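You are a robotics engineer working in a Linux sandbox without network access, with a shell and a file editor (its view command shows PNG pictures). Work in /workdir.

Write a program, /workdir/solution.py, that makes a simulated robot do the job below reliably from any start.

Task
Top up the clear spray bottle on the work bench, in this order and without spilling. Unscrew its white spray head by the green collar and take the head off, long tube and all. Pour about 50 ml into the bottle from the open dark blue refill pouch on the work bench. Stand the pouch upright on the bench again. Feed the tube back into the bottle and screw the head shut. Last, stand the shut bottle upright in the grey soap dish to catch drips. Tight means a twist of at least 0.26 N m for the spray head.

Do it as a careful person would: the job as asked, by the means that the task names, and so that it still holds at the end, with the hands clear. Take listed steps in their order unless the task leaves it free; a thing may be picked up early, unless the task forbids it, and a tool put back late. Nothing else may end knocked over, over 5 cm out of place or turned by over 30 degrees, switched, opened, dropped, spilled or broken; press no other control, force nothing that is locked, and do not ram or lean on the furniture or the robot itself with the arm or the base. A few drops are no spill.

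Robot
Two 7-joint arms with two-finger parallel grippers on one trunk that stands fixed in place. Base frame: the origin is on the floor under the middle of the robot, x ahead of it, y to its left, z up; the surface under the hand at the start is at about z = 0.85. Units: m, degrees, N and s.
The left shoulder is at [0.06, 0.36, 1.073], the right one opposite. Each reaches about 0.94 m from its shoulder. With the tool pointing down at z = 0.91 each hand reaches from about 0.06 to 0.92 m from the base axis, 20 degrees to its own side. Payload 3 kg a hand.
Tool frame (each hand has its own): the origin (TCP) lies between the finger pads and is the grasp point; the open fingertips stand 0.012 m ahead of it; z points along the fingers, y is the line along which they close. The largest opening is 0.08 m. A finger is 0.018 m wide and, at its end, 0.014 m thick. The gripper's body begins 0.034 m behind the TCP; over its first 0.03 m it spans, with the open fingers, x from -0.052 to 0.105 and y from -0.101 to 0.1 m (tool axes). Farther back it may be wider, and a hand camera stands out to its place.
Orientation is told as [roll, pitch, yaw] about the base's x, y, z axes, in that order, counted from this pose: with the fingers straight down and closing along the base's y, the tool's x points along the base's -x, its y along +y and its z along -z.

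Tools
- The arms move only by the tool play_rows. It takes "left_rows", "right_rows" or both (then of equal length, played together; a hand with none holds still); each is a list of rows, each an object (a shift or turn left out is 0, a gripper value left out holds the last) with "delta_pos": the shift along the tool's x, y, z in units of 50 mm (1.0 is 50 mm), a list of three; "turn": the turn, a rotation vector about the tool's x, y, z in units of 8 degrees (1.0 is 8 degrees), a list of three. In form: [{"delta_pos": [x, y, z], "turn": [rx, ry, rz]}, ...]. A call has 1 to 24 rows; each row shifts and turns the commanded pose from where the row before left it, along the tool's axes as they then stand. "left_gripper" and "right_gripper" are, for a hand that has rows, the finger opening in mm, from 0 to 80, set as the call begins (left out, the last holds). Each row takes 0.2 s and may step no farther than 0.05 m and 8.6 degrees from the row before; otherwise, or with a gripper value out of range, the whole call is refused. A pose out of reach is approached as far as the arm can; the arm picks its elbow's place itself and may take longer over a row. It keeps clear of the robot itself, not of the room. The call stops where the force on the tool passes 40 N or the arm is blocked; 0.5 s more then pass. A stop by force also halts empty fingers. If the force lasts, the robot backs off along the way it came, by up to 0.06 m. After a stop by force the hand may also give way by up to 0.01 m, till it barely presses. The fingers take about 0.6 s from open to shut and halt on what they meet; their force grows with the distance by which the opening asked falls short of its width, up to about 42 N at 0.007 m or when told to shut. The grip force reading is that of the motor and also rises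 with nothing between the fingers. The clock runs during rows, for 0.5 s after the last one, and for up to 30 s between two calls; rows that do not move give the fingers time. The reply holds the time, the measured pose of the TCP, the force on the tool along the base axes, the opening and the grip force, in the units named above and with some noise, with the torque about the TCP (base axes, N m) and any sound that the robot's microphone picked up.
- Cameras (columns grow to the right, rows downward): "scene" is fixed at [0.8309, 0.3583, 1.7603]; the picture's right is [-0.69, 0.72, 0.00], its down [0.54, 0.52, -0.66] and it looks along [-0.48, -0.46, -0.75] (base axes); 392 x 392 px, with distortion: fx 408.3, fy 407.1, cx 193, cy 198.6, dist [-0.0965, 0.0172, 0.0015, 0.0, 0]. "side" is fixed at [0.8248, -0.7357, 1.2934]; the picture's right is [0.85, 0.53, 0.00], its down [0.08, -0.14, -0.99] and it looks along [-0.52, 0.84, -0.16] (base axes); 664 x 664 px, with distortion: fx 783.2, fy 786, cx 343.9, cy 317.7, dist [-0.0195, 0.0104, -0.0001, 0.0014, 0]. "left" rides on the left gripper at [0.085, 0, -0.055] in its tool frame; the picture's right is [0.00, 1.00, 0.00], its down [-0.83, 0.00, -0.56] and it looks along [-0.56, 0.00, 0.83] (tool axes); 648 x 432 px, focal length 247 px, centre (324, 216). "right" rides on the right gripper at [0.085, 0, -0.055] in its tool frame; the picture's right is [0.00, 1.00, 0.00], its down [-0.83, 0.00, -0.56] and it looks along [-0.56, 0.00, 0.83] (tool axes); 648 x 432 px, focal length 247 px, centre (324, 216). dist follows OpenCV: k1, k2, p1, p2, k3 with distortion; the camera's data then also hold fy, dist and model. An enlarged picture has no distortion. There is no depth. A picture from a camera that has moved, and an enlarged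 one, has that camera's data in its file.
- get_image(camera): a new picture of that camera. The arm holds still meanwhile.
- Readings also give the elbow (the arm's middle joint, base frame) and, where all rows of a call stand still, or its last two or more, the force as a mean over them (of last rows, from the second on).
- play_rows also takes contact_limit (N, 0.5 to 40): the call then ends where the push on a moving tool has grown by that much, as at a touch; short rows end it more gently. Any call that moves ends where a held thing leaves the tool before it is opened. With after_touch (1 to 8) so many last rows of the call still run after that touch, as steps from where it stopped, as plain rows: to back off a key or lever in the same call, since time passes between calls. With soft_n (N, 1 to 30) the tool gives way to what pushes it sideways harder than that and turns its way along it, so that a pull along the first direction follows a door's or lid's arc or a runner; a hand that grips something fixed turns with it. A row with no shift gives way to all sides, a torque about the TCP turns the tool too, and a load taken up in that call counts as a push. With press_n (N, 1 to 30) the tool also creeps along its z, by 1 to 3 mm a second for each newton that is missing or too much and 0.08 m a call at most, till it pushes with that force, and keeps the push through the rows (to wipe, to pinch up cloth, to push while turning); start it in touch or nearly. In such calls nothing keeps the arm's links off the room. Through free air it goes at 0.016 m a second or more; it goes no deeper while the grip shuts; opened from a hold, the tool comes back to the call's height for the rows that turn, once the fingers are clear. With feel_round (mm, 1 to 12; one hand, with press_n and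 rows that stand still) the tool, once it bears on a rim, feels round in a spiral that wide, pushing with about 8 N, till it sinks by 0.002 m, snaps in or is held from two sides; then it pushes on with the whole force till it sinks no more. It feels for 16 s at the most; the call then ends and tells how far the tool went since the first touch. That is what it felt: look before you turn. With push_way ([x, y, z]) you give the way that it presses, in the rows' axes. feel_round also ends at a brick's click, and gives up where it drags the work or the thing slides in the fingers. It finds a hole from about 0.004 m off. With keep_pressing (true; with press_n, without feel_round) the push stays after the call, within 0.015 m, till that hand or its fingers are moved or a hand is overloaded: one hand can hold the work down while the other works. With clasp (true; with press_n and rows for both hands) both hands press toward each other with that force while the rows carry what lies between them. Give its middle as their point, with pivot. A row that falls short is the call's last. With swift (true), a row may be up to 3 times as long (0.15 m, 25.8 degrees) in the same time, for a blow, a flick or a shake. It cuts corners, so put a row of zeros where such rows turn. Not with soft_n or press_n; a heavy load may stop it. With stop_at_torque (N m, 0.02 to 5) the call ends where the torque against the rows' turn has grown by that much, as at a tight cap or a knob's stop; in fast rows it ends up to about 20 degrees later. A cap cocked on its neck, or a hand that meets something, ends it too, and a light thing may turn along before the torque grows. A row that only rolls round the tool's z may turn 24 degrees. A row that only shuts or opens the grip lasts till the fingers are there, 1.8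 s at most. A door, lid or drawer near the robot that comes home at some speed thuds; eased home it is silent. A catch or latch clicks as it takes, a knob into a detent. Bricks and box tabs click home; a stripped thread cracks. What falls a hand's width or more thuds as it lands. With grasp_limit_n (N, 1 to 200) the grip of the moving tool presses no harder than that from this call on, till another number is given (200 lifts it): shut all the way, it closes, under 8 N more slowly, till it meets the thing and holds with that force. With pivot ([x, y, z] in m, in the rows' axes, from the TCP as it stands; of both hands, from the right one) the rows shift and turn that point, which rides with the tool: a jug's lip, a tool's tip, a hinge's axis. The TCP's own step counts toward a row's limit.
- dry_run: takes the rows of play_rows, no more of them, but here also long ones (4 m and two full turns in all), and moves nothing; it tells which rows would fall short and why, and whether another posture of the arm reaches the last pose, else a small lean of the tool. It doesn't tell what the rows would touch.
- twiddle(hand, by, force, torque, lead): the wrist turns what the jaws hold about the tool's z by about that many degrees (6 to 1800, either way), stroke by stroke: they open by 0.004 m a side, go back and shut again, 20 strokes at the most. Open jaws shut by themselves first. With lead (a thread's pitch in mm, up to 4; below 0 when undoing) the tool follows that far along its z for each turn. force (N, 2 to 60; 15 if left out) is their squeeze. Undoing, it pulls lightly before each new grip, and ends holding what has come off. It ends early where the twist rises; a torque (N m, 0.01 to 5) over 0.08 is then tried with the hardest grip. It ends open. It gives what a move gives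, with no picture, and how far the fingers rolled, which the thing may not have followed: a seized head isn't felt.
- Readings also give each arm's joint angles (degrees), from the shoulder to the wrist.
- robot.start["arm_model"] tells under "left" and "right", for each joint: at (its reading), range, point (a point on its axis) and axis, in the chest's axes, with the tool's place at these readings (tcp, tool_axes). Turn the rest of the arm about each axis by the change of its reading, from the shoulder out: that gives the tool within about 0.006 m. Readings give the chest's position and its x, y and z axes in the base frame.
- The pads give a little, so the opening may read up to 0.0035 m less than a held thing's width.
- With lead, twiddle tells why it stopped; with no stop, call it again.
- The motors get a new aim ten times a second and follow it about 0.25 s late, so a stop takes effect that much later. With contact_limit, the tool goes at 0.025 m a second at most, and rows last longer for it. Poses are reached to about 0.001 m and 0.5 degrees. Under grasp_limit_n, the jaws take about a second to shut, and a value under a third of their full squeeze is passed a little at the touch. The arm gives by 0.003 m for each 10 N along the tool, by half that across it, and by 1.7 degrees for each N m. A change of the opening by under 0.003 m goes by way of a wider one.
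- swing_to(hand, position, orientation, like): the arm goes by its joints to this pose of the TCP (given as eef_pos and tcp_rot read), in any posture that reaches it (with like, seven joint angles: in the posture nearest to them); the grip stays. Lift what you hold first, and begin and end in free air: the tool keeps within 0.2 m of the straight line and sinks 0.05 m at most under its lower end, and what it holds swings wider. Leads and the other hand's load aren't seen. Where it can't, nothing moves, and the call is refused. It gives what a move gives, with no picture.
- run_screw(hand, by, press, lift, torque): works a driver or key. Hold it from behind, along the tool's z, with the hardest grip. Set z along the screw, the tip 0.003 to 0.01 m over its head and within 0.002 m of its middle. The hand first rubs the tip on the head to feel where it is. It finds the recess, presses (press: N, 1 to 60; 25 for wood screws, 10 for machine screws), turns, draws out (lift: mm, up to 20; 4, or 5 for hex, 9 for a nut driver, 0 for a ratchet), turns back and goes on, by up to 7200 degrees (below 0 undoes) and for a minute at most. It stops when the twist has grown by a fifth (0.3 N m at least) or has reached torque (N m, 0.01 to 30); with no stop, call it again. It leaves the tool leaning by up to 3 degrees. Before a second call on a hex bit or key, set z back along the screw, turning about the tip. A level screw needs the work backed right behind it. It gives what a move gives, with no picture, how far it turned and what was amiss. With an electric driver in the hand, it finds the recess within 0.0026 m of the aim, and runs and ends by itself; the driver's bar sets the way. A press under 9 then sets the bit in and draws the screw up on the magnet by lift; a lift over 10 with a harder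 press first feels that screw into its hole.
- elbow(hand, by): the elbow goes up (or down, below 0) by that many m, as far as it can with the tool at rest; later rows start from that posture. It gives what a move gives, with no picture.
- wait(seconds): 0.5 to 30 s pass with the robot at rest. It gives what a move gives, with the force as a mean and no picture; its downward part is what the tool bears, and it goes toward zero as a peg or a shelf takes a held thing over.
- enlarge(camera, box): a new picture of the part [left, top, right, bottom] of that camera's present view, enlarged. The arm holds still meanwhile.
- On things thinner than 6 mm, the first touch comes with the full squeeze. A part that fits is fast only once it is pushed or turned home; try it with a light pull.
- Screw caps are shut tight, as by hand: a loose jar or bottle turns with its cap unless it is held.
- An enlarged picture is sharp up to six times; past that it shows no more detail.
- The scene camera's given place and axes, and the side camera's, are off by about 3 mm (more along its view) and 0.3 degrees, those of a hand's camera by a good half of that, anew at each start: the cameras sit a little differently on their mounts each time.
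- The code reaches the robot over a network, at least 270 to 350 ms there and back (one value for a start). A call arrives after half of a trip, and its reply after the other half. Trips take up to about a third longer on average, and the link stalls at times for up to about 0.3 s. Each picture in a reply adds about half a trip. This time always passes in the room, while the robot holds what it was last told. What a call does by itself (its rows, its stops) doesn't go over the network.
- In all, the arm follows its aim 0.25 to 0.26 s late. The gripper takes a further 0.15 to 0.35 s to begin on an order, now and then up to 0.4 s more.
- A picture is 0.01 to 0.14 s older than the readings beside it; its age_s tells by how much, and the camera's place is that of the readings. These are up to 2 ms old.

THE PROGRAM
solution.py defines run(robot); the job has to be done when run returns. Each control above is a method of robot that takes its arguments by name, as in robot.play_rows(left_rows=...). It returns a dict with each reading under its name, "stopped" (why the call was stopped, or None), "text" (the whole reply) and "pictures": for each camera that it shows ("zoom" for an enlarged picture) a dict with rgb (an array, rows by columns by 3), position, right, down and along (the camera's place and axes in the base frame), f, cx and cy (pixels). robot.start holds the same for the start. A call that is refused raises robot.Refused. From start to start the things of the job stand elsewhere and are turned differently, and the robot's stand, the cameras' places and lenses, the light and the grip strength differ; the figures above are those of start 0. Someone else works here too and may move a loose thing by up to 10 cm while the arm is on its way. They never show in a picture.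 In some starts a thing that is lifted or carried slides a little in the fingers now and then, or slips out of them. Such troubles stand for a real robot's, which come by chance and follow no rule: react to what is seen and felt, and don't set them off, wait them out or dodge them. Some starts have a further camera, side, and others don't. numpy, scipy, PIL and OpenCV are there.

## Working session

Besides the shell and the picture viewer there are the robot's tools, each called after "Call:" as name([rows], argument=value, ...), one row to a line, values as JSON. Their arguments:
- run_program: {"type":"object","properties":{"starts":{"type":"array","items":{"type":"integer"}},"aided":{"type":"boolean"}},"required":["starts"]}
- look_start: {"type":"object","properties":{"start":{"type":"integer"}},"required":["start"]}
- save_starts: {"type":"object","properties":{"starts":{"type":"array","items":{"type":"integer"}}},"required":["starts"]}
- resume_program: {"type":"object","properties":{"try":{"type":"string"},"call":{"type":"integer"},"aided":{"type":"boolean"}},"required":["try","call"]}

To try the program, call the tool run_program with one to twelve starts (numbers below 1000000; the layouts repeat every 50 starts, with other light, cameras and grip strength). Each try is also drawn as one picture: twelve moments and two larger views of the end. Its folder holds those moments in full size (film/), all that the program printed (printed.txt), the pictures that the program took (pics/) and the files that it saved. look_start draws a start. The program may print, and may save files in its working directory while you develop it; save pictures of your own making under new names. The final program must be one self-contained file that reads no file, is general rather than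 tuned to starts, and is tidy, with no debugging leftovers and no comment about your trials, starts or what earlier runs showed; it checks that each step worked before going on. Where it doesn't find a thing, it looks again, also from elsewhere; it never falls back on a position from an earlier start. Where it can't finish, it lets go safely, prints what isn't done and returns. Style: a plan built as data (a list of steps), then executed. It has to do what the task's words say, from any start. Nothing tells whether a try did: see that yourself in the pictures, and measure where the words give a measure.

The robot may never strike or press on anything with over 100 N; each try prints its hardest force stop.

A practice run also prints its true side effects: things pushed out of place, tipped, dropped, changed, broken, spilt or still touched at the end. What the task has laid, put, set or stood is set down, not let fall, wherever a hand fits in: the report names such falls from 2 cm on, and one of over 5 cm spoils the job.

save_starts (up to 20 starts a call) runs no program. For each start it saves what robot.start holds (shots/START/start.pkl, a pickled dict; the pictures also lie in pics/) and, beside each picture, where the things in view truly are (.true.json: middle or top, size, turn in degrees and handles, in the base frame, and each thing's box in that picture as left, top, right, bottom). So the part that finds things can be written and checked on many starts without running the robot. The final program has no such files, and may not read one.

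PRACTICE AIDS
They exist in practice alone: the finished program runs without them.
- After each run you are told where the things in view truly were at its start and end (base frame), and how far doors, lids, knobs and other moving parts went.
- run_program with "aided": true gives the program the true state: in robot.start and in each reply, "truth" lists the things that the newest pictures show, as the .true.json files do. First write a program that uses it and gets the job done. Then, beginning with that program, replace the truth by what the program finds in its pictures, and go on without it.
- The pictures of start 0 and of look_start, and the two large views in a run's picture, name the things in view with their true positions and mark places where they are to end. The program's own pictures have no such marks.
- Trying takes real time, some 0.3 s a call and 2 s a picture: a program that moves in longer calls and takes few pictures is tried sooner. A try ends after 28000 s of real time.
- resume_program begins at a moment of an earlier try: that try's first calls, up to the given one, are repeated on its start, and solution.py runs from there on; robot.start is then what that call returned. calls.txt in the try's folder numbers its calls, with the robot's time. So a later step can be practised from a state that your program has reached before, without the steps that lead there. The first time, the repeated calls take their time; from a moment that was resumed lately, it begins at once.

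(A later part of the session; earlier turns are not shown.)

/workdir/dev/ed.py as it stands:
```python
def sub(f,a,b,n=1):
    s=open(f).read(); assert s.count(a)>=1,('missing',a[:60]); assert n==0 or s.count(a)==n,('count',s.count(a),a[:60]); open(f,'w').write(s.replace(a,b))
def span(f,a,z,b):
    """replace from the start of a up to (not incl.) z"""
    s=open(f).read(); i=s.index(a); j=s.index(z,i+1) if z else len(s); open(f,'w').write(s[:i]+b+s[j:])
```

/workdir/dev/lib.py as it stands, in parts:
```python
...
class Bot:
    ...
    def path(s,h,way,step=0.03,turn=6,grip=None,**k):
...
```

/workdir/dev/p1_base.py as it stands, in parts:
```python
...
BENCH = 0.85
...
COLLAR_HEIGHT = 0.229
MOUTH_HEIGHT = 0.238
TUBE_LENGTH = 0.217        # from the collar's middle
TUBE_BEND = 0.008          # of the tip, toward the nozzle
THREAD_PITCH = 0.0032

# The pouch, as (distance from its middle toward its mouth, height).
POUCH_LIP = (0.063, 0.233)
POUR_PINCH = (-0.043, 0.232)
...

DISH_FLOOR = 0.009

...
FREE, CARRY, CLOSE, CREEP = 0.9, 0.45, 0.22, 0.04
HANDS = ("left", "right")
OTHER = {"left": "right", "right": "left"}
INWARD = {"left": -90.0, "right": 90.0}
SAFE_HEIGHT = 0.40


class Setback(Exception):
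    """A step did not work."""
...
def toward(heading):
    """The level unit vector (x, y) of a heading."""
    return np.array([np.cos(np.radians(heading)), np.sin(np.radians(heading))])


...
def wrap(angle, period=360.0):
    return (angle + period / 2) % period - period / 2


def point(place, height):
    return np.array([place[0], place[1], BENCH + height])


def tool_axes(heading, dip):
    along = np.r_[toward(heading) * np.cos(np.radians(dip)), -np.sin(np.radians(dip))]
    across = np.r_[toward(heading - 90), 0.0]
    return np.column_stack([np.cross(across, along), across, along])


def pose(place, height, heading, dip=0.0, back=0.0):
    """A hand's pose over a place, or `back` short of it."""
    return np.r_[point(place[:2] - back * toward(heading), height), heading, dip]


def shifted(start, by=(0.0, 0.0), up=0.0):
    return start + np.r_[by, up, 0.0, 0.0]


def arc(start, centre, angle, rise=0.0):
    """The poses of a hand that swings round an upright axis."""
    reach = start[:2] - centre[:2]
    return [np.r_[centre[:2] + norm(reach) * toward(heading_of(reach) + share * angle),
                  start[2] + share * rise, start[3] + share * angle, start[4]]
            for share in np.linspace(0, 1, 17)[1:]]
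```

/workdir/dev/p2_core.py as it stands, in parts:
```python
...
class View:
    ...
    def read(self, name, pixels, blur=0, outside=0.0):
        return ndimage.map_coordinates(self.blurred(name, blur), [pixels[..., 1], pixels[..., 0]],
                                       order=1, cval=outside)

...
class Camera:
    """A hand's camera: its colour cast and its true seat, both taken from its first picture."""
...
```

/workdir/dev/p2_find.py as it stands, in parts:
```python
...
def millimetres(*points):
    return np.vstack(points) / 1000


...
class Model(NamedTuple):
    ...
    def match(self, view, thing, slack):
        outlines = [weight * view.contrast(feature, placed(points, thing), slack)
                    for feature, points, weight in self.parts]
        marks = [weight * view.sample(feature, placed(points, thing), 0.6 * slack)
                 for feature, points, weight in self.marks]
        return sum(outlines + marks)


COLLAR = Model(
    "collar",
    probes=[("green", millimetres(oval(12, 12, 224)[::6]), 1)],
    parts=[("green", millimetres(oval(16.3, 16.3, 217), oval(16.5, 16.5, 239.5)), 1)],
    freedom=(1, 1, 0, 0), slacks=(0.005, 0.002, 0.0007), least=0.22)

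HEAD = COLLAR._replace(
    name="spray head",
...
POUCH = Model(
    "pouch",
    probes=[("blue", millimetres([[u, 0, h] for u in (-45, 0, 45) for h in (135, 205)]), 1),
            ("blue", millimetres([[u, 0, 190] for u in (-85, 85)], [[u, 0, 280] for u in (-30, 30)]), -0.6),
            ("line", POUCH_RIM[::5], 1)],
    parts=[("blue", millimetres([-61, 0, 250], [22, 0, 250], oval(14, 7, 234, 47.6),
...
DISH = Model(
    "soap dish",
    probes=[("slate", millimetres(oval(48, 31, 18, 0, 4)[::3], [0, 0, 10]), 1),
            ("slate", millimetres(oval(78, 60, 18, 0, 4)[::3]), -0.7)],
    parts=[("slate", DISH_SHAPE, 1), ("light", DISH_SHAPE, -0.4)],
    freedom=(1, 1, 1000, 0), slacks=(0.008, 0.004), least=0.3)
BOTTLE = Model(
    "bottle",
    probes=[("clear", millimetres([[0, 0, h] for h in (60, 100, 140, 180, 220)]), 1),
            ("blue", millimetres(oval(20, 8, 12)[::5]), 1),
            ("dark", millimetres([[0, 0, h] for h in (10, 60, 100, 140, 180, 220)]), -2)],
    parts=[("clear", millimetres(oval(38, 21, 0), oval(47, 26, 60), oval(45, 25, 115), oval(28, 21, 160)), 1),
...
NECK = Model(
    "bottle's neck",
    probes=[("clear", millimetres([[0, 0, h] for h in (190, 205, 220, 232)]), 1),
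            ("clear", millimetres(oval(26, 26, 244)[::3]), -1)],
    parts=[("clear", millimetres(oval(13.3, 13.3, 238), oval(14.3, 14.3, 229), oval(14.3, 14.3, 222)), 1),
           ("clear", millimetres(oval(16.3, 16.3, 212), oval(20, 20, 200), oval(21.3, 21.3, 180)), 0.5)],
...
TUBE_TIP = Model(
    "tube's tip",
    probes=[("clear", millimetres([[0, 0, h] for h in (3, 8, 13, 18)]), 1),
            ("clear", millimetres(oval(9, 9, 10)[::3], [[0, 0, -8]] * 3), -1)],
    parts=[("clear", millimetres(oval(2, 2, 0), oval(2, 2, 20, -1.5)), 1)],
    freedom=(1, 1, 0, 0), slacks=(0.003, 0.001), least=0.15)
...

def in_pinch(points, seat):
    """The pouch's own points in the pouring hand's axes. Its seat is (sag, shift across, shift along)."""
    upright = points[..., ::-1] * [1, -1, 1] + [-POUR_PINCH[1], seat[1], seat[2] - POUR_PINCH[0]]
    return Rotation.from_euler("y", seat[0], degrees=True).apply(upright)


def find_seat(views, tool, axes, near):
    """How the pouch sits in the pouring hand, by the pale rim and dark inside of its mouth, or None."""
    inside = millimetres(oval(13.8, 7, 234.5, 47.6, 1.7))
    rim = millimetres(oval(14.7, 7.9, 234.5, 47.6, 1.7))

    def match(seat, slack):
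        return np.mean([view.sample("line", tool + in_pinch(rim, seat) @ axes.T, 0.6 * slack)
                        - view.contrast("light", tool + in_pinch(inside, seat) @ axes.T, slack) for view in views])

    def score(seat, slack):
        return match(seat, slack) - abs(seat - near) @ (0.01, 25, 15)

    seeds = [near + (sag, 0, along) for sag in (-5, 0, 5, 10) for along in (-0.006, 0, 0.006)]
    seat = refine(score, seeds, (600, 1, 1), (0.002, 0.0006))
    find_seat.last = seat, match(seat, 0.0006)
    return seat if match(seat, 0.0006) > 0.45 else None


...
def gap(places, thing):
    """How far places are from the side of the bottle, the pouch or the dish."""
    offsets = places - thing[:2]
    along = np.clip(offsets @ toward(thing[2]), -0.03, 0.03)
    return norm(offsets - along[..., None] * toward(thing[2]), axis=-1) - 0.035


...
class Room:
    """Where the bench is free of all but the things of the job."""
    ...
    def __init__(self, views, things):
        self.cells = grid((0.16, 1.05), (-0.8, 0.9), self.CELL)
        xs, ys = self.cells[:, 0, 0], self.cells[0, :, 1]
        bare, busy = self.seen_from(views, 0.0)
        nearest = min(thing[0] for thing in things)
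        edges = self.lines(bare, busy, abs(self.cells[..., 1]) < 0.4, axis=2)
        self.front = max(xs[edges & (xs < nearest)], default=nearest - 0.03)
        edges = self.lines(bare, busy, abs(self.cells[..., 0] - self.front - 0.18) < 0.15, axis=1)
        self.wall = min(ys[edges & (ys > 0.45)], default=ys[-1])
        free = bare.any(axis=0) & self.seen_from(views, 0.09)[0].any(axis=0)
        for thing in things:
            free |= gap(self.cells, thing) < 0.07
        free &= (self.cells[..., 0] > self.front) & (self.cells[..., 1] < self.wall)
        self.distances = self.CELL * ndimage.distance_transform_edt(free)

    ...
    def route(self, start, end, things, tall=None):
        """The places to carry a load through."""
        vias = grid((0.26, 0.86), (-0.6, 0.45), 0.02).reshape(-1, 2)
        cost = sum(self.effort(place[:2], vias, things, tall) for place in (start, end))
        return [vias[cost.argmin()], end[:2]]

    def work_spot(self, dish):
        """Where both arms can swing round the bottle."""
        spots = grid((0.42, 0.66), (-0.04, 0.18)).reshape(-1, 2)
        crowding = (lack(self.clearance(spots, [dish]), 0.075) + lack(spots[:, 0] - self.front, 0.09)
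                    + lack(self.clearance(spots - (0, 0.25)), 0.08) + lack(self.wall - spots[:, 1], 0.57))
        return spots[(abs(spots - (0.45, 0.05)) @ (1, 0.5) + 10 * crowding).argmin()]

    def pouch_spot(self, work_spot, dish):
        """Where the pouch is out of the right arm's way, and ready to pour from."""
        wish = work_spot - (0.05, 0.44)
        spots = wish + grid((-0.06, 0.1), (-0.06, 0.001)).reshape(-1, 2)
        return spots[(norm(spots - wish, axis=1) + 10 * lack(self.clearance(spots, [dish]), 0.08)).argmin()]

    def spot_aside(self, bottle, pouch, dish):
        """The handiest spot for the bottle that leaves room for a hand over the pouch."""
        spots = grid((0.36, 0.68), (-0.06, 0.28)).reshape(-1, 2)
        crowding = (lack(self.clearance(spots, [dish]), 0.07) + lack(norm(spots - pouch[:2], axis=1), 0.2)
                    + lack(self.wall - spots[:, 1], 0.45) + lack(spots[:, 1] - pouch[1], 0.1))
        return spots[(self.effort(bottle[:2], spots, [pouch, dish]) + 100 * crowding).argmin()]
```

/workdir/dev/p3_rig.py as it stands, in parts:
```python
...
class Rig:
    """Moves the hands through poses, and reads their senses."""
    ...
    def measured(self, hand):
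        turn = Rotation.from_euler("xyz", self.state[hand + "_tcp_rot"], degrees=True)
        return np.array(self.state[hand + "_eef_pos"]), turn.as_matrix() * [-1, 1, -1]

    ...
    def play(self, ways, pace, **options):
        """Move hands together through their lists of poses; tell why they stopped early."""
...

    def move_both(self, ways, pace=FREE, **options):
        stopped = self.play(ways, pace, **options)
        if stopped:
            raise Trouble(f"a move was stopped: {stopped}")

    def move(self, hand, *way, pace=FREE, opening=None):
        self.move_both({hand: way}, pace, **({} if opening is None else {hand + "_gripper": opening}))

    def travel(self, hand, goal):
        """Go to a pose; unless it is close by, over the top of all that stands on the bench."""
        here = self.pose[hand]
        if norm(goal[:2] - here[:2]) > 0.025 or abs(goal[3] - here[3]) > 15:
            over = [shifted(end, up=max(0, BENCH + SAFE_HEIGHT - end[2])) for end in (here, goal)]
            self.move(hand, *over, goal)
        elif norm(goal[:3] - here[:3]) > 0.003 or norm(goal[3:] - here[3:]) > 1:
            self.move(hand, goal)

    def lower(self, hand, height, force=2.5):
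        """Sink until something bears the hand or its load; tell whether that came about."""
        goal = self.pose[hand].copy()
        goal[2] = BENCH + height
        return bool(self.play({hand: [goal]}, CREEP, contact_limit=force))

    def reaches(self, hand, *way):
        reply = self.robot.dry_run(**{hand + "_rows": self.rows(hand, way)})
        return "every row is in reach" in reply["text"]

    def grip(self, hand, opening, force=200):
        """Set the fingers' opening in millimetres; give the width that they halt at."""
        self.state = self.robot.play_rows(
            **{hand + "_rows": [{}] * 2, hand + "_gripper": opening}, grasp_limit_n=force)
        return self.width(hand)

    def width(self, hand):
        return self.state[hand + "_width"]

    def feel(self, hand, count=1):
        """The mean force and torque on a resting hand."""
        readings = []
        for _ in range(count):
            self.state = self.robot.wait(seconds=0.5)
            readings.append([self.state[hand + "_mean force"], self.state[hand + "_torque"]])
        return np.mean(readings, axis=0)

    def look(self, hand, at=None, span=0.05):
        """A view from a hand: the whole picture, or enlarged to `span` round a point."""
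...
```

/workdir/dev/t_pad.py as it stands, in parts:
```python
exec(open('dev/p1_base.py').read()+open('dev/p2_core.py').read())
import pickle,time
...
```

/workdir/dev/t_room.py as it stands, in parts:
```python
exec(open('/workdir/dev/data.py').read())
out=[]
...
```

View /workdir/tmp/m.png

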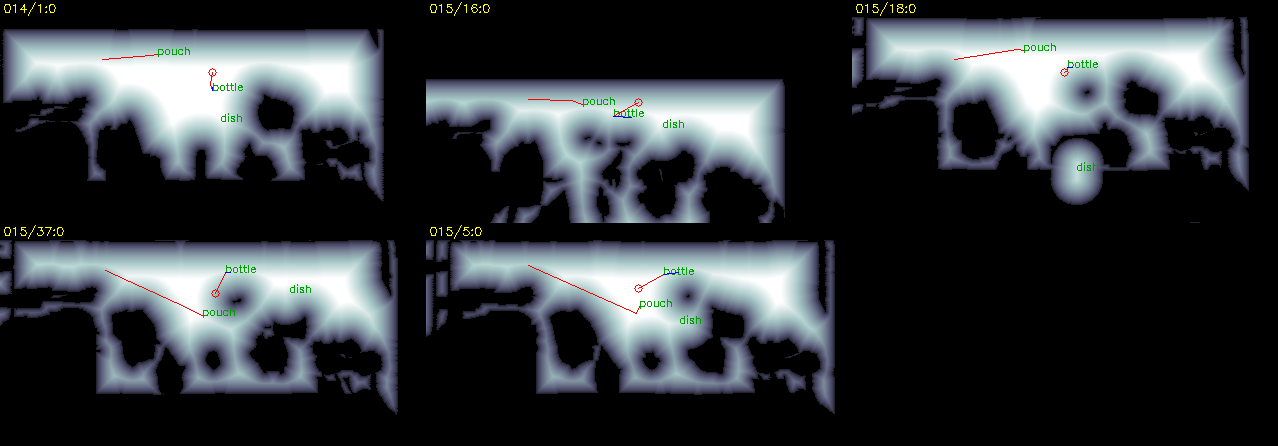

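```bash
cd /workdir && cp dev/p4_job.py dev/p4_old.py && python3 - <<'E'
import sys; sys.path.insert(0,'dev')
from ed import *
f='dev/p3_rig.py'
sub(f,'Trouble','Setback',0)
span(f,'    def move_both','    def lower','''    def move(self, hand, *way, pace=FREE, opening=None):
        stopped = self.play({hand: way}, pace, **({} if opening is None else {hand + "_gripper": opening}))
        if stopped:
            raise Setback(f"a move of the {hand} hand was stopped: {stopped}")

    def travel(self, hand, goal):
        """Go to a pose; unless it is close by, over the top of all that stands on the bench."""
        here = self.pose[hand]
        if norm(goal[:2] - here[:2]) > 0.025 or abs(goal[3] - here[3]) > 15:
            self.move(hand, aloft(here), aloft(goal), goal)
        elif norm(goal[:3] - here[:3]) > 0.003 or norm(goal[3:] - here[3:]) > 1:
            self.move(hand, goal)

''')
sub(f,'''        """Set the fingers' opening in millimetres; give the width that they halt at."""''','''        """Set the fingers' opening in millimetres."""''')
sub(f,'''grasp_limit_n=force)
        return self.width(hand)
''','''grasp_limit_n=force)
''')
f='dev/p1_base.py'
sub(f,'SAFE_HEIGHT = 0.40\n','')
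sub(f,'THREAD_PITCH = 0.0032\n','THREAD_PITCH = 0.0032\nTHREAD_LENGTH = 0.004      # how far the head rises until it is loose\n')
sub(f,'POUCH_LIP = (0.063, 0.233)','POUCH_LIP = (0.063, 0.2345)')
sub(f,'''def arc(start''','''def at_height(start, height):
    return shifted(start, up=BENCH + height - start[2])


def aloft(start):
    """A pose raised, if need be, until the whole hand is above the spray head."""
    return at_height(start, max(start[2] - BENCH, 0.31 + 0.09 * abs(np.cos(np.radians(start[4])))))


def arc(start''')
f='dev/p2_find.py'
sub(f,'''        free &= (self.cells[..., 0] > self.front)''','''        free = ~ndimage.binary_opening(~free, iterations=2)
        free &= (self.cells[..., 0] > self.front)''')
sub(f,'''HEAD = COLLAR._replace(''','''HELD_COLLAR = COLLAR._replace(freedom=(1, 1, 0, 1), least=0.15)

HEAD = COLLAR._replace(''')
sub(f,'''def in_pinch(''','''def confirm(model, views, thing, tolerance=0.012):
    """Find a thing again, more exactly, where it is thought to be."""
    seen = locate(model, views, thing, 3 * tolerance)
    if seen is None or norm(seen[:2] - thing[:2]) > tolerance or abs(wrap(seen[2] - thing[2])) > 20:
        raise Setback(f"the {model.name} is not seen where it was expected")
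    return np.r_[seen[:2], thing[2] + wrap(seen[2] - thing[2]), seen[3]]


def in_pinch(''')
sub(f,'''dark inside of its mouth, or None."""''','''dark inside of its mouth."""''')
sub(f,'''    return seat if match(seat, 0.0006) > 0.45 else None
''','''    if match(seat, 0.0006) < 0.45:
        raise Setback("the pouch's mouth is not seen where it was expected")
    return seat
''')
E
cat > dev/p4_job.py <<'E'


# ---------------------------------------------------------------- holding and looking

class Hold(NamedTuple):
    name: str
    widths: tuple   # the openings at which the fingers really hold the thing
    opening: float  # to take it and to let it go, in millimetres
    force: float


BY_COLLAR = Hold("collar", (0.028, 0.037), 48, 200)
BY_BODY = Hold("bottle", (0.042, 0.058), 80, 35)
BY_SEAL = Hold("pouch", (0.0006, 0.008), 34, 200)

STANDOFF = 0.08
OPEN_DEPTH = 0.42  # farther in from the bench's edge, there may be a shelf overhead

# Where each hand looks over the bench from. It rests at the first place.
LOOKOUTS = {"left": [(0.36, 0.38), (0.36, 0.14), (0.5, 0.2), (0.3, 0.2)],
            "right": [(0.36, -0.36), (0.36, -0.14), (0.5, -0.2), (0.3, -0.2)]}


class Job:
    """What is known of the things on the bench."""

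    def __init__(self, robot):
        self.rig = Rig(robot)
        self.holds = dict.fromkeys(HANDS)
        self.room = None
        self.bottle = None     # x, y, the nozzle's heading, the spray head's lift
        self.body = None       # the heading of the bottle's long side
        self.pouch = None      # x, y, the heading of its mouth, 0
        self.dish = None       # x, y, the heading of its long side, 0
        self.turner = "left"   # the hand that works the collar; the other holds the bottle
        self.head_off = False
        self.seat = None       # of the pouch, while it is in the pouring hand
        self.poured = 0.0


def holding(job, hand):
    hold = job.holds[hand]
    return hold is not None and hold.widths[0] < job.rig.width(hand) < hold.widths[1]


def check_hold(job, hand):
    if not holding(job, hand):
        raise Setback(f"the {hand} hand does not hold the {job.holds[hand].name}")


def take(job, hand, hold, *approach):
    job.holds[hand] = hold
    job.rig.move(hand, *approach, pace=CLOSE, opening=hold.opening)
    job.rig.grip(hand, 0, hold.force)
    check_hold(job, hand)


def release(job, hand):
    """Open the fingers and draw them straight back."""
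    job.rig.grip(hand, job.holds[hand].opening)
    job.holds[hand] = None
    here = job.rig.pose[hand]
    job.rig.move(hand, here - np.r_[STANDOFF * tool_axes(*here[3:])[:, 2], 0, 0], pace=CARRY)


def lift(job, hand, by):
    job.rig.move(hand, shifted(job.rig.pose[hand], up=by), pace=CLOSE)
    check_hold(job, hand)


def carry(job, hand, route, heading):
    """Carry a lifted thing along a route; the hand turns to a heading on the longest leg."""
    here = job.rig.pose[hand]
    longest = norm(np.diff([here[:2], *route], axis=0), axis=1).argmax()
    job.rig.move(hand, *[np.r_[place, here[2], heading if leg >= longest else here[3], here[4]]
                         for leg, place in enumerate(route)], pace=CARRY)
    check_hold(job, hand)


def set_down(job, hand, height):
    """Lower a held thing until it stands, with the hand at about this height, and let it go."""
    if not job.rig.lower(hand, height - 0.015):
        raise Setback(f"the {hand} hand's load does not meet its support")
    release(job, hand)


def go_to_lookout(job, hand, place, dip=80):
    here = job.rig.pose[hand]
    if job.room and here[0] > job.room.front + OPEN_DEPTH:
        job.rig.move(hand, np.r_[job.room.front + OPEN_DEPTH, here[1:]])
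    job.rig.move(hand, aloft(job.rig.pose[hand]), pose(np.array(place), 0.57, 2 * INWARD[hand], dip), opening=80)


def find_bottle(job, views):
    """The bottle and the heading of its long side, or None."""
    if job.head_off:
        body = locate(BOTTLE, views, np.r_[job.bottle[:2], job.body, 0])
        return None if body is None else (np.r_[body[:2], job.bottle[2:]], body[2])
    head = locate(HEAD, views, job.bottle, 0.15 if job.bottle is None else 0.2)
    if head is None:
        return None
    body = locate(BOTTLE, views, np.r_[head[:3], 0], 0.01)
    in_line = body is None or abs(wrap(body[2] - head[2], 180)) < 20
    return head, head[2] if in_line else body[2]


def survey(job):
    """Look from more and more places, until the bottle, the pouch and the dish are all found."""
    views = []
    for turn in range(len(LOOKOUTS["right"])):
        for hand in ["right"] if job.head_off else HANDS:
            go_to_lookout(job, hand, LOOKOUTS[hand][turn])
            views.append(job.rig.look(hand))
        if turn > 0:
            found = find_bottle(job, views), locate(POUCH, views), locate(DISH, views)
            if all(thing is not None for thing in found):
                (job.bottle, job.body), job.pouch, job.dish = found
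                job.room = job.room or Room(views, [job.bottle, job.pouch, job.dish])
                return
    raise Setback("the bottle, the pouch and the dish are not all seen standing on the bench")


# ---------------------------------------------------------------- setting out

# The headings from which each hand can turn the collar, and hold the bottle's body.
TURN_RANGE = {"left": (-135.0, -55.0), "right": (65.0, 135.0)}
HOLD_RANGE = {"left": (-95.0, -60.0), "right": (60.0, 95.0)}
NOZZLE_LEEWAY = 45.0  # the collar is free only from behind the nozzle, give or take this
POUR_HEADING = 80.0


def at_collar(bottle, heading, back=0.0):
    return pose(bottle, COLLAR_HEIGHT + bottle[3], heading, back=back)


def fits_collar(job, hand, bottle, heading):
    """Whether a hand can get at the collar from this heading, clear of the pouch and the wall."""
    arm = bottle[:2] - np.outer([0.12, 0.22, 0.32], toward(heading))
    return (gap(arm, job.pouch).min() > 0.11 and arm[:, 1].max() < job.room.wall - 0.1
            and job.rig.reaches(hand, at_collar(bottle, heading, STANDOFF), at_collar(bottle, heading)))


def circle_to(job, hand, heading):
    """Bring a free hand to its standoff from the collar, round the bottle if it is there already."""
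    here, goal = job.rig.pose[hand], at_collar(job.bottle, heading, STANDOFF)
    if abs(heading - here[3]) > 1 and norm(here[:3] - at_collar(job.bottle, here[3], STANDOFF)[:3]) < 0.04:
        job.rig.move(hand, *arc(here, job.bottle, heading - here[3]), goal)
    else:
        job.rig.travel(hand, goal)


def sight_head(job):
    """Look at the spray head from above and a little to one side, where the nozzle shows."""
    aside = (0.1 if job.bottle[0] < 0.44 else -0.1, 0)
    job.rig.travel("left", shifted(pose(job.bottle, 0.4, INWARD["left"], 25, back=0.1), aside))
    job.bottle = confirm(HEAD, [job.rig.look("left")], job.bottle)


def sight_collar(job, hand):
    job.bottle = confirm(COLLAR, [job.rig.look(hand, point(job.bottle, 0.24), 0.06)], job.bottle)


def grip_collar(job, hand, heading):
    circle_to(job, hand, heading)
    sight_collar(job, hand)
    take(job, hand, BY_COLLAR, at_collar(job.bottle, heading, 0.05), at_collar(job.bottle, heading))


def carry_bottle(job, hand, spot, heading, obstacles):
    angle = heading - job.rig.pose[hand][3]
    carry(job, hand, job.room.route(job.bottle, spot, obstacles), heading)
    job.bottle = np.r_[spot[:2], job.bottle[2] + angle, job.bottle[3]]
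    job.body += angle


def shift_bottle(job, spot):
    """Carry the shut bottle to a spot, and stand it with its long side across the robot."""
    headings = wrap(job.bottle[2] + np.array([-10, -25, 5, -40, 20, 35]))
    heading = next((heading for heading in headings if fits_collar(job, "left", job.bottle, heading)), None)
    if heading is None:
        raise Setback("the collar is out of reach")
    grip_collar(job, "left", heading)
    lift(job, "left", 0.03)
    carry_bottle(job, "left", spot, heading + wrap(90 - job.body, 180), [job.pouch, job.dish])
    set_down(job, "left", COLLAR_HEIGHT)
    sight_collar(job, "left")


def make_room(job):
    """Move the bottle off if its head is in the way of a hand over the pouch."""
    ends = job.bottle[:2] + np.outer([-0.04, 0.01, 0.06], toward(job.bottle[2]))
    if norm(ends - job.pouch[:2], axis=1).min() < 0.135:
        go_to_lookout(job, "right", LOOKOUTS["right"][0])
        sight_head(job)
        shift_bottle(job, job.room.spot_aside(job.bottle, job.pouch, job.dish))
    go_to_lookout(job, "left", LOOKOUTS["left"][0])


def park_pouch(job):
    """Stand the pouch to the right of where the bottle is worked on, with its mouth toward it."""
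    rig = job.rig
    spot = job.room.pouch_spot(job.bottle[:2] if job.head_off else job.room.work_spot(job.dish), job.dish)
    if norm(job.pouch[:2] - spot) < 0.015 and abs(wrap(job.pouch[2] - POUR_HEADING)) < 10:
        return

    def over(height, dip):
        return pose(job.pouch, height, heading + wrap(job.pouch[2] - heading, 180), dip)

    heading = 210 + wrap(job.pouch[2] - 210, 180)
    dip = next((dip for dip in (90, 110, 70)
                if rig.reaches("right", aloft(over(LIFT_PINCH, dip)), over(LIFT_PINCH, dip))), None)
    if dip is None:
        raise Setback("the pouch is out of reach")
    rig.travel("right", aloft(over(LIFT_PINCH, dip)))
    job.pouch = confirm(POUCH, [rig.look("right")], job.pouch)
    take(job, "right", BY_SEAL, over(0.28, dip), over(LIFT_PINCH, dip))
    lift(job, "right", 0.03)
    heading = rig.pose["right"][3]
    carry(job, "right", job.room.route(job.pouch, spot, [job.bottle, job.dish], tall=job.bottle), heading)
    carry(job, "right", [spot], 170 + wrap(heading + POUR_HEADING - job.pouch[2] - 170))
    set_down(job, "right", LIFT_PINCH)
    job.pouch = confirm(POUCH, [rig.look("right")], np.r_[spot, POUR_HEADING, 0], 0.02)


def centre_bottle(job):
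    """Bring the bottle between the hands."""
    job.rig.travel("right", pose(job.pouch, 0.4, INWARD["right"], 25))
    sight_head(job)
    spot = job.room.work_spot(job.dish)
    if norm(job.bottle[:2] - spot) > 0.015 or abs(wrap(job.body - 90, 180)) > 5:
        shift_bottle(job, spot)
    else:
        circle_to(job, "left", INWARD["left"])


# ---------------------------------------------------------------- the screw

TIGHT_TORQUE = 0.42


def at_body(bottle, heading, back=0.0):
    return pose(bottle, 0.11, heading, back=0.018 + back)


def hold_bottle(job, hand):
    """Take the bottle by its body, so that the other hand can work the collar."""
    heading = INWARD[hand] + wrap(job.body - INWARD[hand], 180)
    job.turner = OTHER[hand]
    circle_to(job, hand, heading)
    job.rig.move(hand, at_body(job.bottle, heading, 0.06), opening=BY_BODY.opening)
    if not job.holds[job.turner]:
        sight_collar(job, job.turner)
    take(job, hand, BY_BODY, at_body(job.bottle, heading))


def turn_bottle(job, heading):
    """Turn the whole bottle on its spot, until the hand that holds its body has this heading."""
    hand = OTHER[job.turner]
    angle = heading - job.rig.pose[hand][3]
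    if abs(angle) > 1:
        job.rig.move(hand, *arc(job.rig.pose[hand], job.bottle, angle), pace=CARRY)
        job.bottle[2] += angle
        job.body += angle


def release_bottle(job):
    hand = OTHER[job.turner]
    turn_bottle(job, INWARD[hand])
    job.rig.grip(hand, BY_BODY.opening)
    job.holds[hand] = None
    job.rig.move(hand, at_body(job.bottle, INWARD[hand], 0.06), at_collar(job.bottle, INWARD[hand], STANDOFF),
                 pace=CARRY)


def best_stroke(job, way):
    """The angle of the longest stroke that the hands can make now, and the headings to begin it from."""
    holder = OTHER[job.turner]
    turns = np.linspace(*TURN_RANGE[job.turner][::way], 41)
    holds = np.linspace(*HOLD_RANGE[holder][::-way], 15)
    strokes = [(abs(turns[-1] - turn) + abs(holds[-1] - hold), turn, hold)
               for turn in turns for hold in holds
               if abs(wrap(job.bottle[2] + hold - job.rig.pose[holder][3] - turn)) <= NOZZLE_LEEWAY]
    return max(strokes, default=(0, None, None))


def begin_stroke(job, way):
    """Take a new grip on the collar; the hands change roles when the nozzle has come round."""
    if best_stroke(job, way)[0] < 30:
        release_bottle(job)
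        hold_bottle(job, job.turner)
    angle, turn, hold = best_stroke(job, way)
    if not angle:
        raise Setback("neither hand can get at the collar")
    turn_bottle(job, hold)
    grip_collar(job, job.turner, turn)


def stroke_left(job, way):
    """How far the turning and the holding hand can still swing, undoing for way = 1."""
    turner, holder = job.turner, OTHER[job.turner]
    return np.array([TURN_RANGE[turner][way > 0] - job.rig.pose[turner][3],
                     HOLD_RANGE[holder][way < 0] - job.rig.pose[holder][3]])


def twist(job, way, most=360.0, pace=CARRY, **options):
    """Turn collar and bottle against each other, to the stroke's end or by `most`; tell of any stop."""
    rig, hands = job.rig, (job.turner, OTHER[job.turner])
    starts = [rig.pose[hand] for hand in hands]
    angles = stroke_left(job, way)
    angles *= most / max(np.ptp(angles), most)
    rises = THREAD_PITCH * (angles[0] - angles[1]) / 360, 0.0
    stopped = rig.play({hand: arc(start, job.bottle, angle, rise)
                        for hand, start, angle, rise in zip(hands, starts, angles, rises)}, pace, **options)
    collar, body = [rig.pose[hand][3] - start[3] for hand, start in zip(hands, starts)]
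    job.bottle[2] += collar
    job.bottle[3] = np.clip(job.bottle[3] + THREAD_PITCH * (collar - body) / 360, 0, THREAD_LENGTH)
    job.body += body
    for hand in hands:
        check_hold(job, hand)
    return stopped


def head_is_loose(job):
    """Pull lightly on the collar, and tell whether it comes up freely."""
    seated = job.rig.pose[job.turner]
    job.rig.move(job.turner, shifted(seated, up=0.005), pace=CREEP)
    if job.rig.feel(job.turner)[0][2] > -3:
        return True
    job.rig.move(job.turner, seated, pace=CREEP)
    return False


def unscrew(job):
    hold_bottle(job, "right")
    for _ in range(11):
        begin_stroke(job, 1)
        stopped = twist(job, 1)
        if stopped:
            raise Setback(f"the collar does not turn: {stopped}")
        if job.turner == "left" and head_is_loose(job):
            return
        release(job, job.turner)
    raise Setback("the spray head does not come loose")


def hold_head_aside(job):
    """Lift the tube clear, and hold the spray head where the left camera can watch the bottle."""
    here = job.rig.pose["left"]
    watch = pose(job.bottle[:2] + (-0.039, 0.261), 0.28, -135)
    job.rig.move("left", shifted(here, up=0.04),
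                 at_height(shifted(here, -TUBE_BEND / 2 * toward(job.bottle[2])), TUBE_CLEAR), pace=CLOSE)
    check_hold(job, "left")
    job.rig.move("left", at_height(watch, TUBE_CLEAR), watch, pace=CARRY)
    check_hold(job, "left")


def take_head_off(job):
    job.head_off = True
    hold_head_aside(job)
    release_bottle(job)


# ---------------------------------------------------------------- pouring

POUR_ML = 50
ML_PER_METRE = 3200  # of the liquid's level in the bottle
POUR_APPROACH = ((10, 0.03, 0.1), (40, 0.03, 0.04), (60, 0.02, 0.01))  # tilt, up, back


def sight_neck(job, headings=(120, 60), height=0.24):
    """Find the open bottle's neck from close by; give the views."""
    rig, views = job.rig, []
    for heading in headings:
        here, station = rig.pose["right"], pose(job.bottle, 0.26, heading, 10, back=STANDOFF)
        if norm(here[:2] - station[:2]) < 0.1 and here[4] < 15:
            rig.move("right", *arc(here, job.bottle, heading - here[3]), station)
        else:
            rig.travel("right", station)
        views.append(rig.look("right", point(job.bottle, height), 0.06))
    job.bottle[:2] = confirm(NECK, views, np.r_[job.bottle[:3], 0], 0.015)[:2]
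    return views


def at_pouch(pouch, dip=0.0, back=0.0):
    return pose(pouch, POUR_PINCH[1], wrap(pouch[2]), dip, back - POUR_PINCH[0])


def take_pouch(job):
    """Pinch the pouch's top seal at the corner away from its mouth."""
    rig = job.rig
    rig.travel("right", pose(job.pouch, 0.4, wrap(job.pouch[2]), 45, back=STANDOFF))
    views = [rig.look("right")]
    job.pouch = confirm(POUCH, views, job.pouch)
    rig.travel("right", at_pouch(job.pouch, back=STANDOFF))
    views.append(rig.look("right"))
    confirm(POUCH, views[1:], job.pouch)
    job.pouch = confirm(POUCH, views, job.pouch)
    take(job, "right", BY_SEAL, at_pouch(job.pouch))
    job.seat = np.zeros(3)
    lift(job, "right", 0.035)


def pouring(job, tilt, up=0.0, back=0.0):
    """The right hand's pose that has the tilted pouch's lip over the bottle's mouth."""
    goal = pose(job.bottle, MOUTH_HEIGHT + 0.01 + up, POUR_HEADING, tilt + job.seat[0], back)
    goal[:3] -= tool_axes(*goal[3:]) @ in_pinch(POUCH_LIP, job.seat)
    return goal


def sight_lip(job):
    """See how the pouch sits in the fingers, and that the bottle's neck is still under it."""
    check_hold(job, "right")
    tool, axes = job.rig.measured("right")
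    between = (tool + axes @ in_pinch(POUCH_LIP, job.seat) + point(job.bottle, MOUTH_HEIGHT)) / 2
    views = [job.rig.look(hand, between, 0.045) for hand in HANDS]
    job.seat = find_seat(views, tool, axes, job.seat)
    confirm(NECK, views[:1], np.r_[job.bottle[:3], 0])


def content(job):
    """The millilitres in the bottle, but for a fixed amount."""
    view = job.rig.look("left", point(job.bottle, 0.04), 0.06)
    return ML_PER_METRE * liquid_level(view, np.r_[job.bottle[:2], job.body, 0])


def pour(job):
    """Pour in sips, and read the bottle's level after each to choose the next one's tilt."""
    rig = job.rig
    before = content(job) - job.poured
    rig.move("right", *[pouring(job, *stage) for stage in POUR_APPROACH], pace=CLOSE)
    sight_lip(job)
    tilt = 80.0
    rig.move("right", pouring(job, tilt - 6), pace=CLOSE)
    while job.poured < POUR_ML - 2.5:
        if tilt > 110:
            raise Setback("no more comes out of the pouch")
        sight_lip(job)
        rig.move("right", *[pouring(job, tilt - less) for less in (6, 0, 0.5, 0, 0.5, 0, 6)], pace=0.1)
        rig.feel("right", 2)
        sip = content(job) - before - job.poured
        job.poured += sip
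        tilt += np.clip((min(10, POUR_ML - job.poured) - 0.6 * sip) / 4.4, -1, 2)
    rig.move("right", pouring(job, 70), pace=CLOSE)
    rig.feel("right", 4)


def stand_pouch(job):
    rig = job.rig
    above = shifted(at_pouch(job.pouch, job.seat[0]), up=0.035)
    stages = [pouring(job, *stage) for stage in POUR_APPROACH[::-1] if stage[0] < rig.pose["right"][4]]
    rig.move("right", *stages, above, pace=CLOSE)
    check_hold(job, "right")
    set_down(job, "right", POUR_PINCH[1])
    job.seat = None
    job.pouch = confirm(POUCH, [rig.look("right")], job.pouch, 0.02)


# ---------------------------------------------------------------- closing up

def feed_tube(job):
    """Hang the tube's tip over the neck, see where it really is, and lower it in."""
    rig = job.rig
    hover = pose(job.bottle[:2] - TUBE_BEND * toward(job.bottle[2]), TUBE_CLEAR, TURN_RANGE["left"][1])
    lean = 0.0
    for headings in ((120, 60), (60, 120), (120, 60)):
        hover[4] += lean
        rig.move("left", at_height(rig.pose["left"], TUBE_CLEAR), hover, pace=CARRY)
        check_hold(job, "left")
        views = sight_neck(job, headings)
        tip = locate(TUBE_TIP, views, np.r_[job.bottle[:3], TUBE_CLEAR - TUBE_LENGTH], 0.06)
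        if tip is None:
            raise Setback("the tube's tip is not seen over the bottle")
        miss = tip[:2] - job.bottle[:2]
        lean = np.degrees(miss @ toward(hover[3]) / TUBE_LENGTH)
        if abs(lean) < 2:
            break
    aimed = shifted(hover, -miss)
    if rig.play({"left": [aimed, shifted(aimed, up=-0.04)]}, 2 * CREEP, contact_limit=2):
        raise Setback("the tube does not go in")
    rig.move("left", pose(job.bottle, COLLAR_HEIGHT + 0.045, *hover[3:]), pace=CLOSE)


def seat_collar(job):
    """Centre the collar over the neck by sight; if it lands on the rim, try round about."""
    rig = job.rig
    views = sight_neck(job, (60, 120), 0.25)
    tool, angles = rig.measured("left")[0], rig.pose["left"][3:]
    collar = confirm(HELD_COLLAR, views, np.r_[tool[:2], 0, tool[2] - BENCH - COLLAR_HEIGHT])
    centre = job.bottle[:2] + tool[:2] - collar[:2]
    seated = tool[2] - BENCH - collar[3] + THREAD_LENGTH
    tries = [(0, 0)] + [(radius, angle) for radius in (0.0016, 0.003) for angle in range(0, 360, 60)]
    for radius, angle in tries:
        above = pose(centre + radius * toward(angle), seated + 0.025, *angles)
        rig.move("left", at_height(rig.pose["left"], seated + 0.025), above, pace=2 * CREEP)
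        if not rig.lower("left", seated - 0.008):
            break
        if rig.pose["left"][2] < BENCH + seated + 0.008:
            check_hold(job, "left")
            job.head_off, job.bottle[3] = False, THREAD_LENGTH
            return
    raise Setback("the collar does not sit on the neck")


def screw_shut(job):
    """Screw on in full strokes, and in small steps once the collar resists."""
    if not job.holds["left"]:
        circle_to(job, "left", INWARD["left"])
    hold_bottle(job, "right")
    for _ in range(12):
        if not job.holds[job.turner]:
            begin_stroke(job, -1)
        twist(job, -1, stop_at_torque=0.18)
        torque = job.rig.feel(job.turner, 2)[1][2]
        while torque < TIGHT_TORQUE and stroke_left(job, -1)[0] < -1:
            twist(job, -1, most=2.0 if torque > 0.15 else 8.0, pace=CLOSE)
            torque = job.rig.feel(job.turner, 2)[1][2]
        release(job, job.turner)
        if torque >= TIGHT_TORQUE:
            release_bottle(job)
            if job.bottle[3] > THREAD_LENGTH / 2:
                raise Setback("the collar binds before it is down")
            return
    raise Setback("the spray head does not come tight")


def sight_dish(job, hand):
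    ys = sorted(y for _, y in LOOKOUTS[hand][:2])
    go_to_lookout(job, hand, (0.38, np.clip(job.dish[1] - 0.3 * np.sign(INWARD[hand]), *ys)), 90)
    seen = locate(DISH, [job.rig.look(hand)], job.dish)
    if seen is None:
        raise Setback("the soap dish is not seen near where it was")
    moved = norm(seen[:2] - job.dish[:2]) > 0.006 or abs(wrap(seen[2] - job.dish[2], 180)) > 10
    job.dish = seen
    return moved


def headings_for_dish(job, hand, takes):
    """The headings to take the bottle from and to put it down from, so that it lies along the dish."""
    choices = []
    for first in takes:
        for last in np.sign(INWARD[hand]) * np.arange(10, 106, 5):
            askew = abs(wrap(job.body + last - first - job.dish[2], 180))
            choices.append((max(askew, 6) + 0.3 * abs(abs(last) - 60), first, last))
    for _, first, last in sorted(choices)[:60]:
        if fits_collar(job, hand, job.dish, last):
            return first, last
    raise Setback("the soap dish is out of reach")


def into_dish(job):
    """One hand carries the bottle while the other watches the dish."""
    hand = min(HANDS, key=lambda hand: abs(wrap(job.bottle[2] - INWARD[hand])))
    sight_dish(job, OTHER[hand])
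    nozzle = INWARD[hand] + wrap(job.bottle[2] - INWARD[hand])
    takes = [heading for heading in nozzle + np.arange(-45, 46, 7.5) if 20 <= abs(heading) <= 140]
    first, last = headings_for_dish(job, hand, [heading for heading in takes
                                                if fits_collar(job, hand, job.bottle, heading)])
    grip_collar(job, hand, first)
    lift(job, hand, 0.04)
    for _ in range(4):
        carry_bottle(job, hand, job.dish, last, [job.pouch])
        if not sight_dish(job, OTHER[hand]):
            set_down(job, hand, COLLAR_HEIGHT + DISH_FLOOR)
            job.bottle[3] = DISH_FLOOR
            sight_collar(job, hand)
            return
        last = headings_for_dish(job, hand, [last])[1]
    raise Setback("the soap dish does not stay in one place")


def clear_hands(job):
    for hand in HANDS:
        go_to_lookout(job, hand, LOOKOUTS[hand][0])


# ---------------------------------------------------------------- the plan

PLAN = [
    ("find the things on the bench", [survey]),
    ("unscrew the spray head and take it off", [make_room, park_pouch, centre_bottle, unscrew, take_head_off]),
    ("pour from the pouch into the bottle", [park_pouch, sight_neck, take_pouch, pour]),
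    ("stand the pouch on the bench again", [stand_pouch]),
    ("feed the tube back into the bottle", [feed_tube, seat_collar]),
    ("screw the spray head shut", [screw_shut]),
    ("stand the bottle in the soap dish", [into_dish]),
    ("take the hands away", [clear_hands]),
]
ATTEMPTS = 4


def put_down(job):
    """Stand what the hands carry and let it go. A spray head that is off the bottle stays in hand."""
    job.head_off = job.head_off and holding(job, "left")
    if job.seat is not None and holding(job, "right"):
        stand_pouch(job)
    job.seat = None
    for hand in (job.turner, OTHER[job.turner]):
        if hand == "left" and job.head_off:
            hold_head_aside(job)
        elif job.holds[hand] is BY_BODY:
            release_bottle(job)
        elif holding(job, hand):
            set_down(job, hand, COLLAR_HEIGHT)
        elif job.holds[hand]:
            release(job, hand)


def give_up(job):
    """Put everything down, a loose spray head on its side, and take the hands away."""
    put_down(job)
    if job.head_off:
        here = job.rig.pose["left"]
        job.rig.move("left", np.r_[here[:4], 90], at_height(np.r_[here[:4], 90], 0.1), pace=CARRY)
        set_down(job, "left", 0.03)
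    clear_hands(job)


def carry_out(job, steps):
    """Run the steps of one stage; after a setback, free the hands, look again and begin anew."""
    for attempt in range(ATTEMPTS):
        try:
            for step in [put_down, survey] * (attempt > 0) + steps:
                step(job)
            return True
        except (Setback, job.rig.robot.Refused) as setback:
            print(f"Setback: {setback}.")
    return False


def run(robot):
    job = Job(robot)
    for number, (_, steps) in enumerate(PLAN):
        if not carry_out(job, steps):
            print("Not done:", "; ".join(name for name, _ in PLAN[number:]))
            try:
                give_up(job)
            except (Setback, robot.Refused) as setback:
                print(f"The hands stay where they are: {setback}.")
            return
    print(f"Done: poured about {job.poured:.0f} ml.")
E
python3 - <<'E'
import sys; sys.path.insert(0,'/workdir/dev')
from ed import *
f='/workdir/dev/p1_base.py'
span(f,'# The pouch, as','DISH_FLOOR','''# The pouch: distances from its middle toward its mouth, and heights.
POUCH_LIP = np.array([0.063, 0.0, 0.2345])
POUR_PINCH = (-0.043, 0.232)
LIFT_PINCH = 0.235

''')
sub(f,'THREAD_PITCH =','TUBE_CLEAR = MOUTH_HEIGHT + TUBE_LENGTH + 0.02\nTHREAD_PITCH =')
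E
cat > dev/shim.py <<'E'


# ======================= development shim =======================
import pickle
LOG=[]; TR={}; EV=open('events.txt','w'); PIC=[0]
def ev(*a): print(*a,file=EV,flush=True)
class Spy:
    def __init__(s,r): s.r=r; s.start=r.start; s.Refused=r.Refused; s.n=0; s.note(r.start)
    def note(s,x):
        t=x.get('truth')
        if t:
            for o in (t['things'] if isinstance(t,dict) else t): TR[o['name']]=o
    def __getattr__(s,name):
        def f(**k):
            x=getattr(s.r,name)(**k); s.n+=1; s.note(x)
            if name=='dry_run': ev(s.n,'dry',x['text'][:100].replace('\n',' '))
            elif name=='wait': ev(s.n,'wait',*[f"{h[0].upper()} F{x[h+'_mean force']} T{x[h+'_torque']}" for h in HANDS])
            elif name=='play_rows':
                hs=[h for h in HANDS if h+'_rows' in k]
                ev(s.n,x['time'],{a:b for a,b in k.items() if 'rows' not in a},*[f"{h[0].upper()} {x[h+'_eef_pos']} F{x[h+'_wrist_force']} T{x[h+'_torque']} w{x[h+'_width']} g{x[h+'_grip_force']} q{np.round(x[h+'_joint angles']).astype(int).tolist()}" for h in hs],'STOP '+x['stopped'] if x['stopped'] else '',
                   {a:b for a,b in x.items() if not a.startswith(('left','right','chest','text','truth','pictures','time','stopped')) and b is not None} or '',
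                   '|',*[f"{n[-5:]}{TR[n]['centre']} y{TR[n].get('yaw')} t{TR[n].get('tilt')}" for n in ('spray bottle','spray head','open refill pouch','soap dish') if n in TR and 'centre' in TR[n]])
            return x
        return f
def log(name,vs,a):
    LOG.append(dict(name=name,pics=[v.n for v in vs],args=pickle.loads(pickle.dumps(a)),truth=dict(TR),cams=[(v.bal,v.off) for v in vs])); pickle.dump(LOG,open('log.pkl','wb'))
_view=Camera.view
def view(s,p):
    v=_view(s,p); v.n=PIC[0]; PIC[0]+=1; v.bal=s.balance; v.off=s.offset; return v
Camera.view=view
KIND=[(HEAD,'head','spray head'),(COLLAR,'collar','spray head'),(HELD_COLLAR,'held','spray head'),(POUCH,'pouch','open refill pouch'),(DISH,'dish','soap dish'),(BOTTLE,'bottle','spray bottle'),(NECK,'neck','spray bottle'),(TUBE_TIP,'tip','spray bottle')]
_locate=locate
def locate(model,views,near=None,*a):
    kind,N=[k[1:] for k in KIND if k[0] is model][0]; log(kind,views,(near,)+a)
    r=_locate(model,views,near,*a); t,s=locate.last; e=''
    if N in TR and 'centre' in TR[N]: e='err',np.round((t[:2]-TR[N]['centre'][:2])*1000,1).tolist(),round(float(wrap(t[2]-TR[N].get('yaw',0))))
    ev('SEE',kind,[v.n for v in views],np.round(t,4).tolist(),round(float(s),2),'NONE' if r is None else '',*e); return r
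_fs=find_seat
def find_seat(views,*a):
    log('lip',views,a)
    try: return _fs(views,*a)
    finally: ev('SEE seat',[v.n for v in views],np.round(find_seat.last[0]*[1,1000,1000],1).tolist(),round(float(find_seat.last[1]),2))
_ll=liquid_level
def liquid_level(v,b): log('level',[v],(b,)); r=_ll(v,b); ev('SEE level',v.n,round(r*ML_PER_METRE,1)); return r
_pouring=pouring
def _wrapstep(f):
    def g(job):
        ev('==',f.__name__); print(f.__name__,SPY.n,end=' ')
        pickle.dump({k:(v.__dict__ if k=='room' and v else v) for k,v in job.__dict__.items() if k not in('rig','holds')}|dict(holds={h:v and v.name for h,v in job.holds.items()},pose=job.rig.pose,axes=job.rig.axes,cams={h:(c.balance,c.offset) for h,c in job.rig.camera.items()}),open(f'job_{SPY.n}.pkl','wb'))
        if f.__name__=='pour' and WEIGH: g.w=job.rig.feel('right',WEIGH)[0][2]
        r=f(job)
        if f.__name__=='pour' and WEIGH: print('[by weight %.1f]'%((job.rig.feel('right',WEIGH)[0][2]-g.w)/0.00981),end=' ')
        return r
    return g
WEIGH=0
PLAN[:]=[(n,[_wrapstep(f) for f in fs]) for n,fs in PLAN]
_run=run
def run(robot):
    global SPY
    SPY=Spy(robot); _run(SPY)
E
cat > dev/mk.sh <<'E'
#!/bin/bash
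cd /workdir; cat dev/p1_base.py dev/p2_core.py > solution.py; printf '\n\n' >> solution.py; cat dev/p2_find.py dev/p3_rig.py dev/p4_job.py "$@" >> solution.py
python3 - <<'P'
import re; s=open('/workdir/solution.py').read(); s=re.sub(r'\n{4,}','\n\n\n',s); open('/workdir/solution.py','w').write(s); compile(s,'s','exec'); print(s.count('\n'),'lines')
P
E
dev/mk.sh dev/shim.py
```

```text
1305 lines
```

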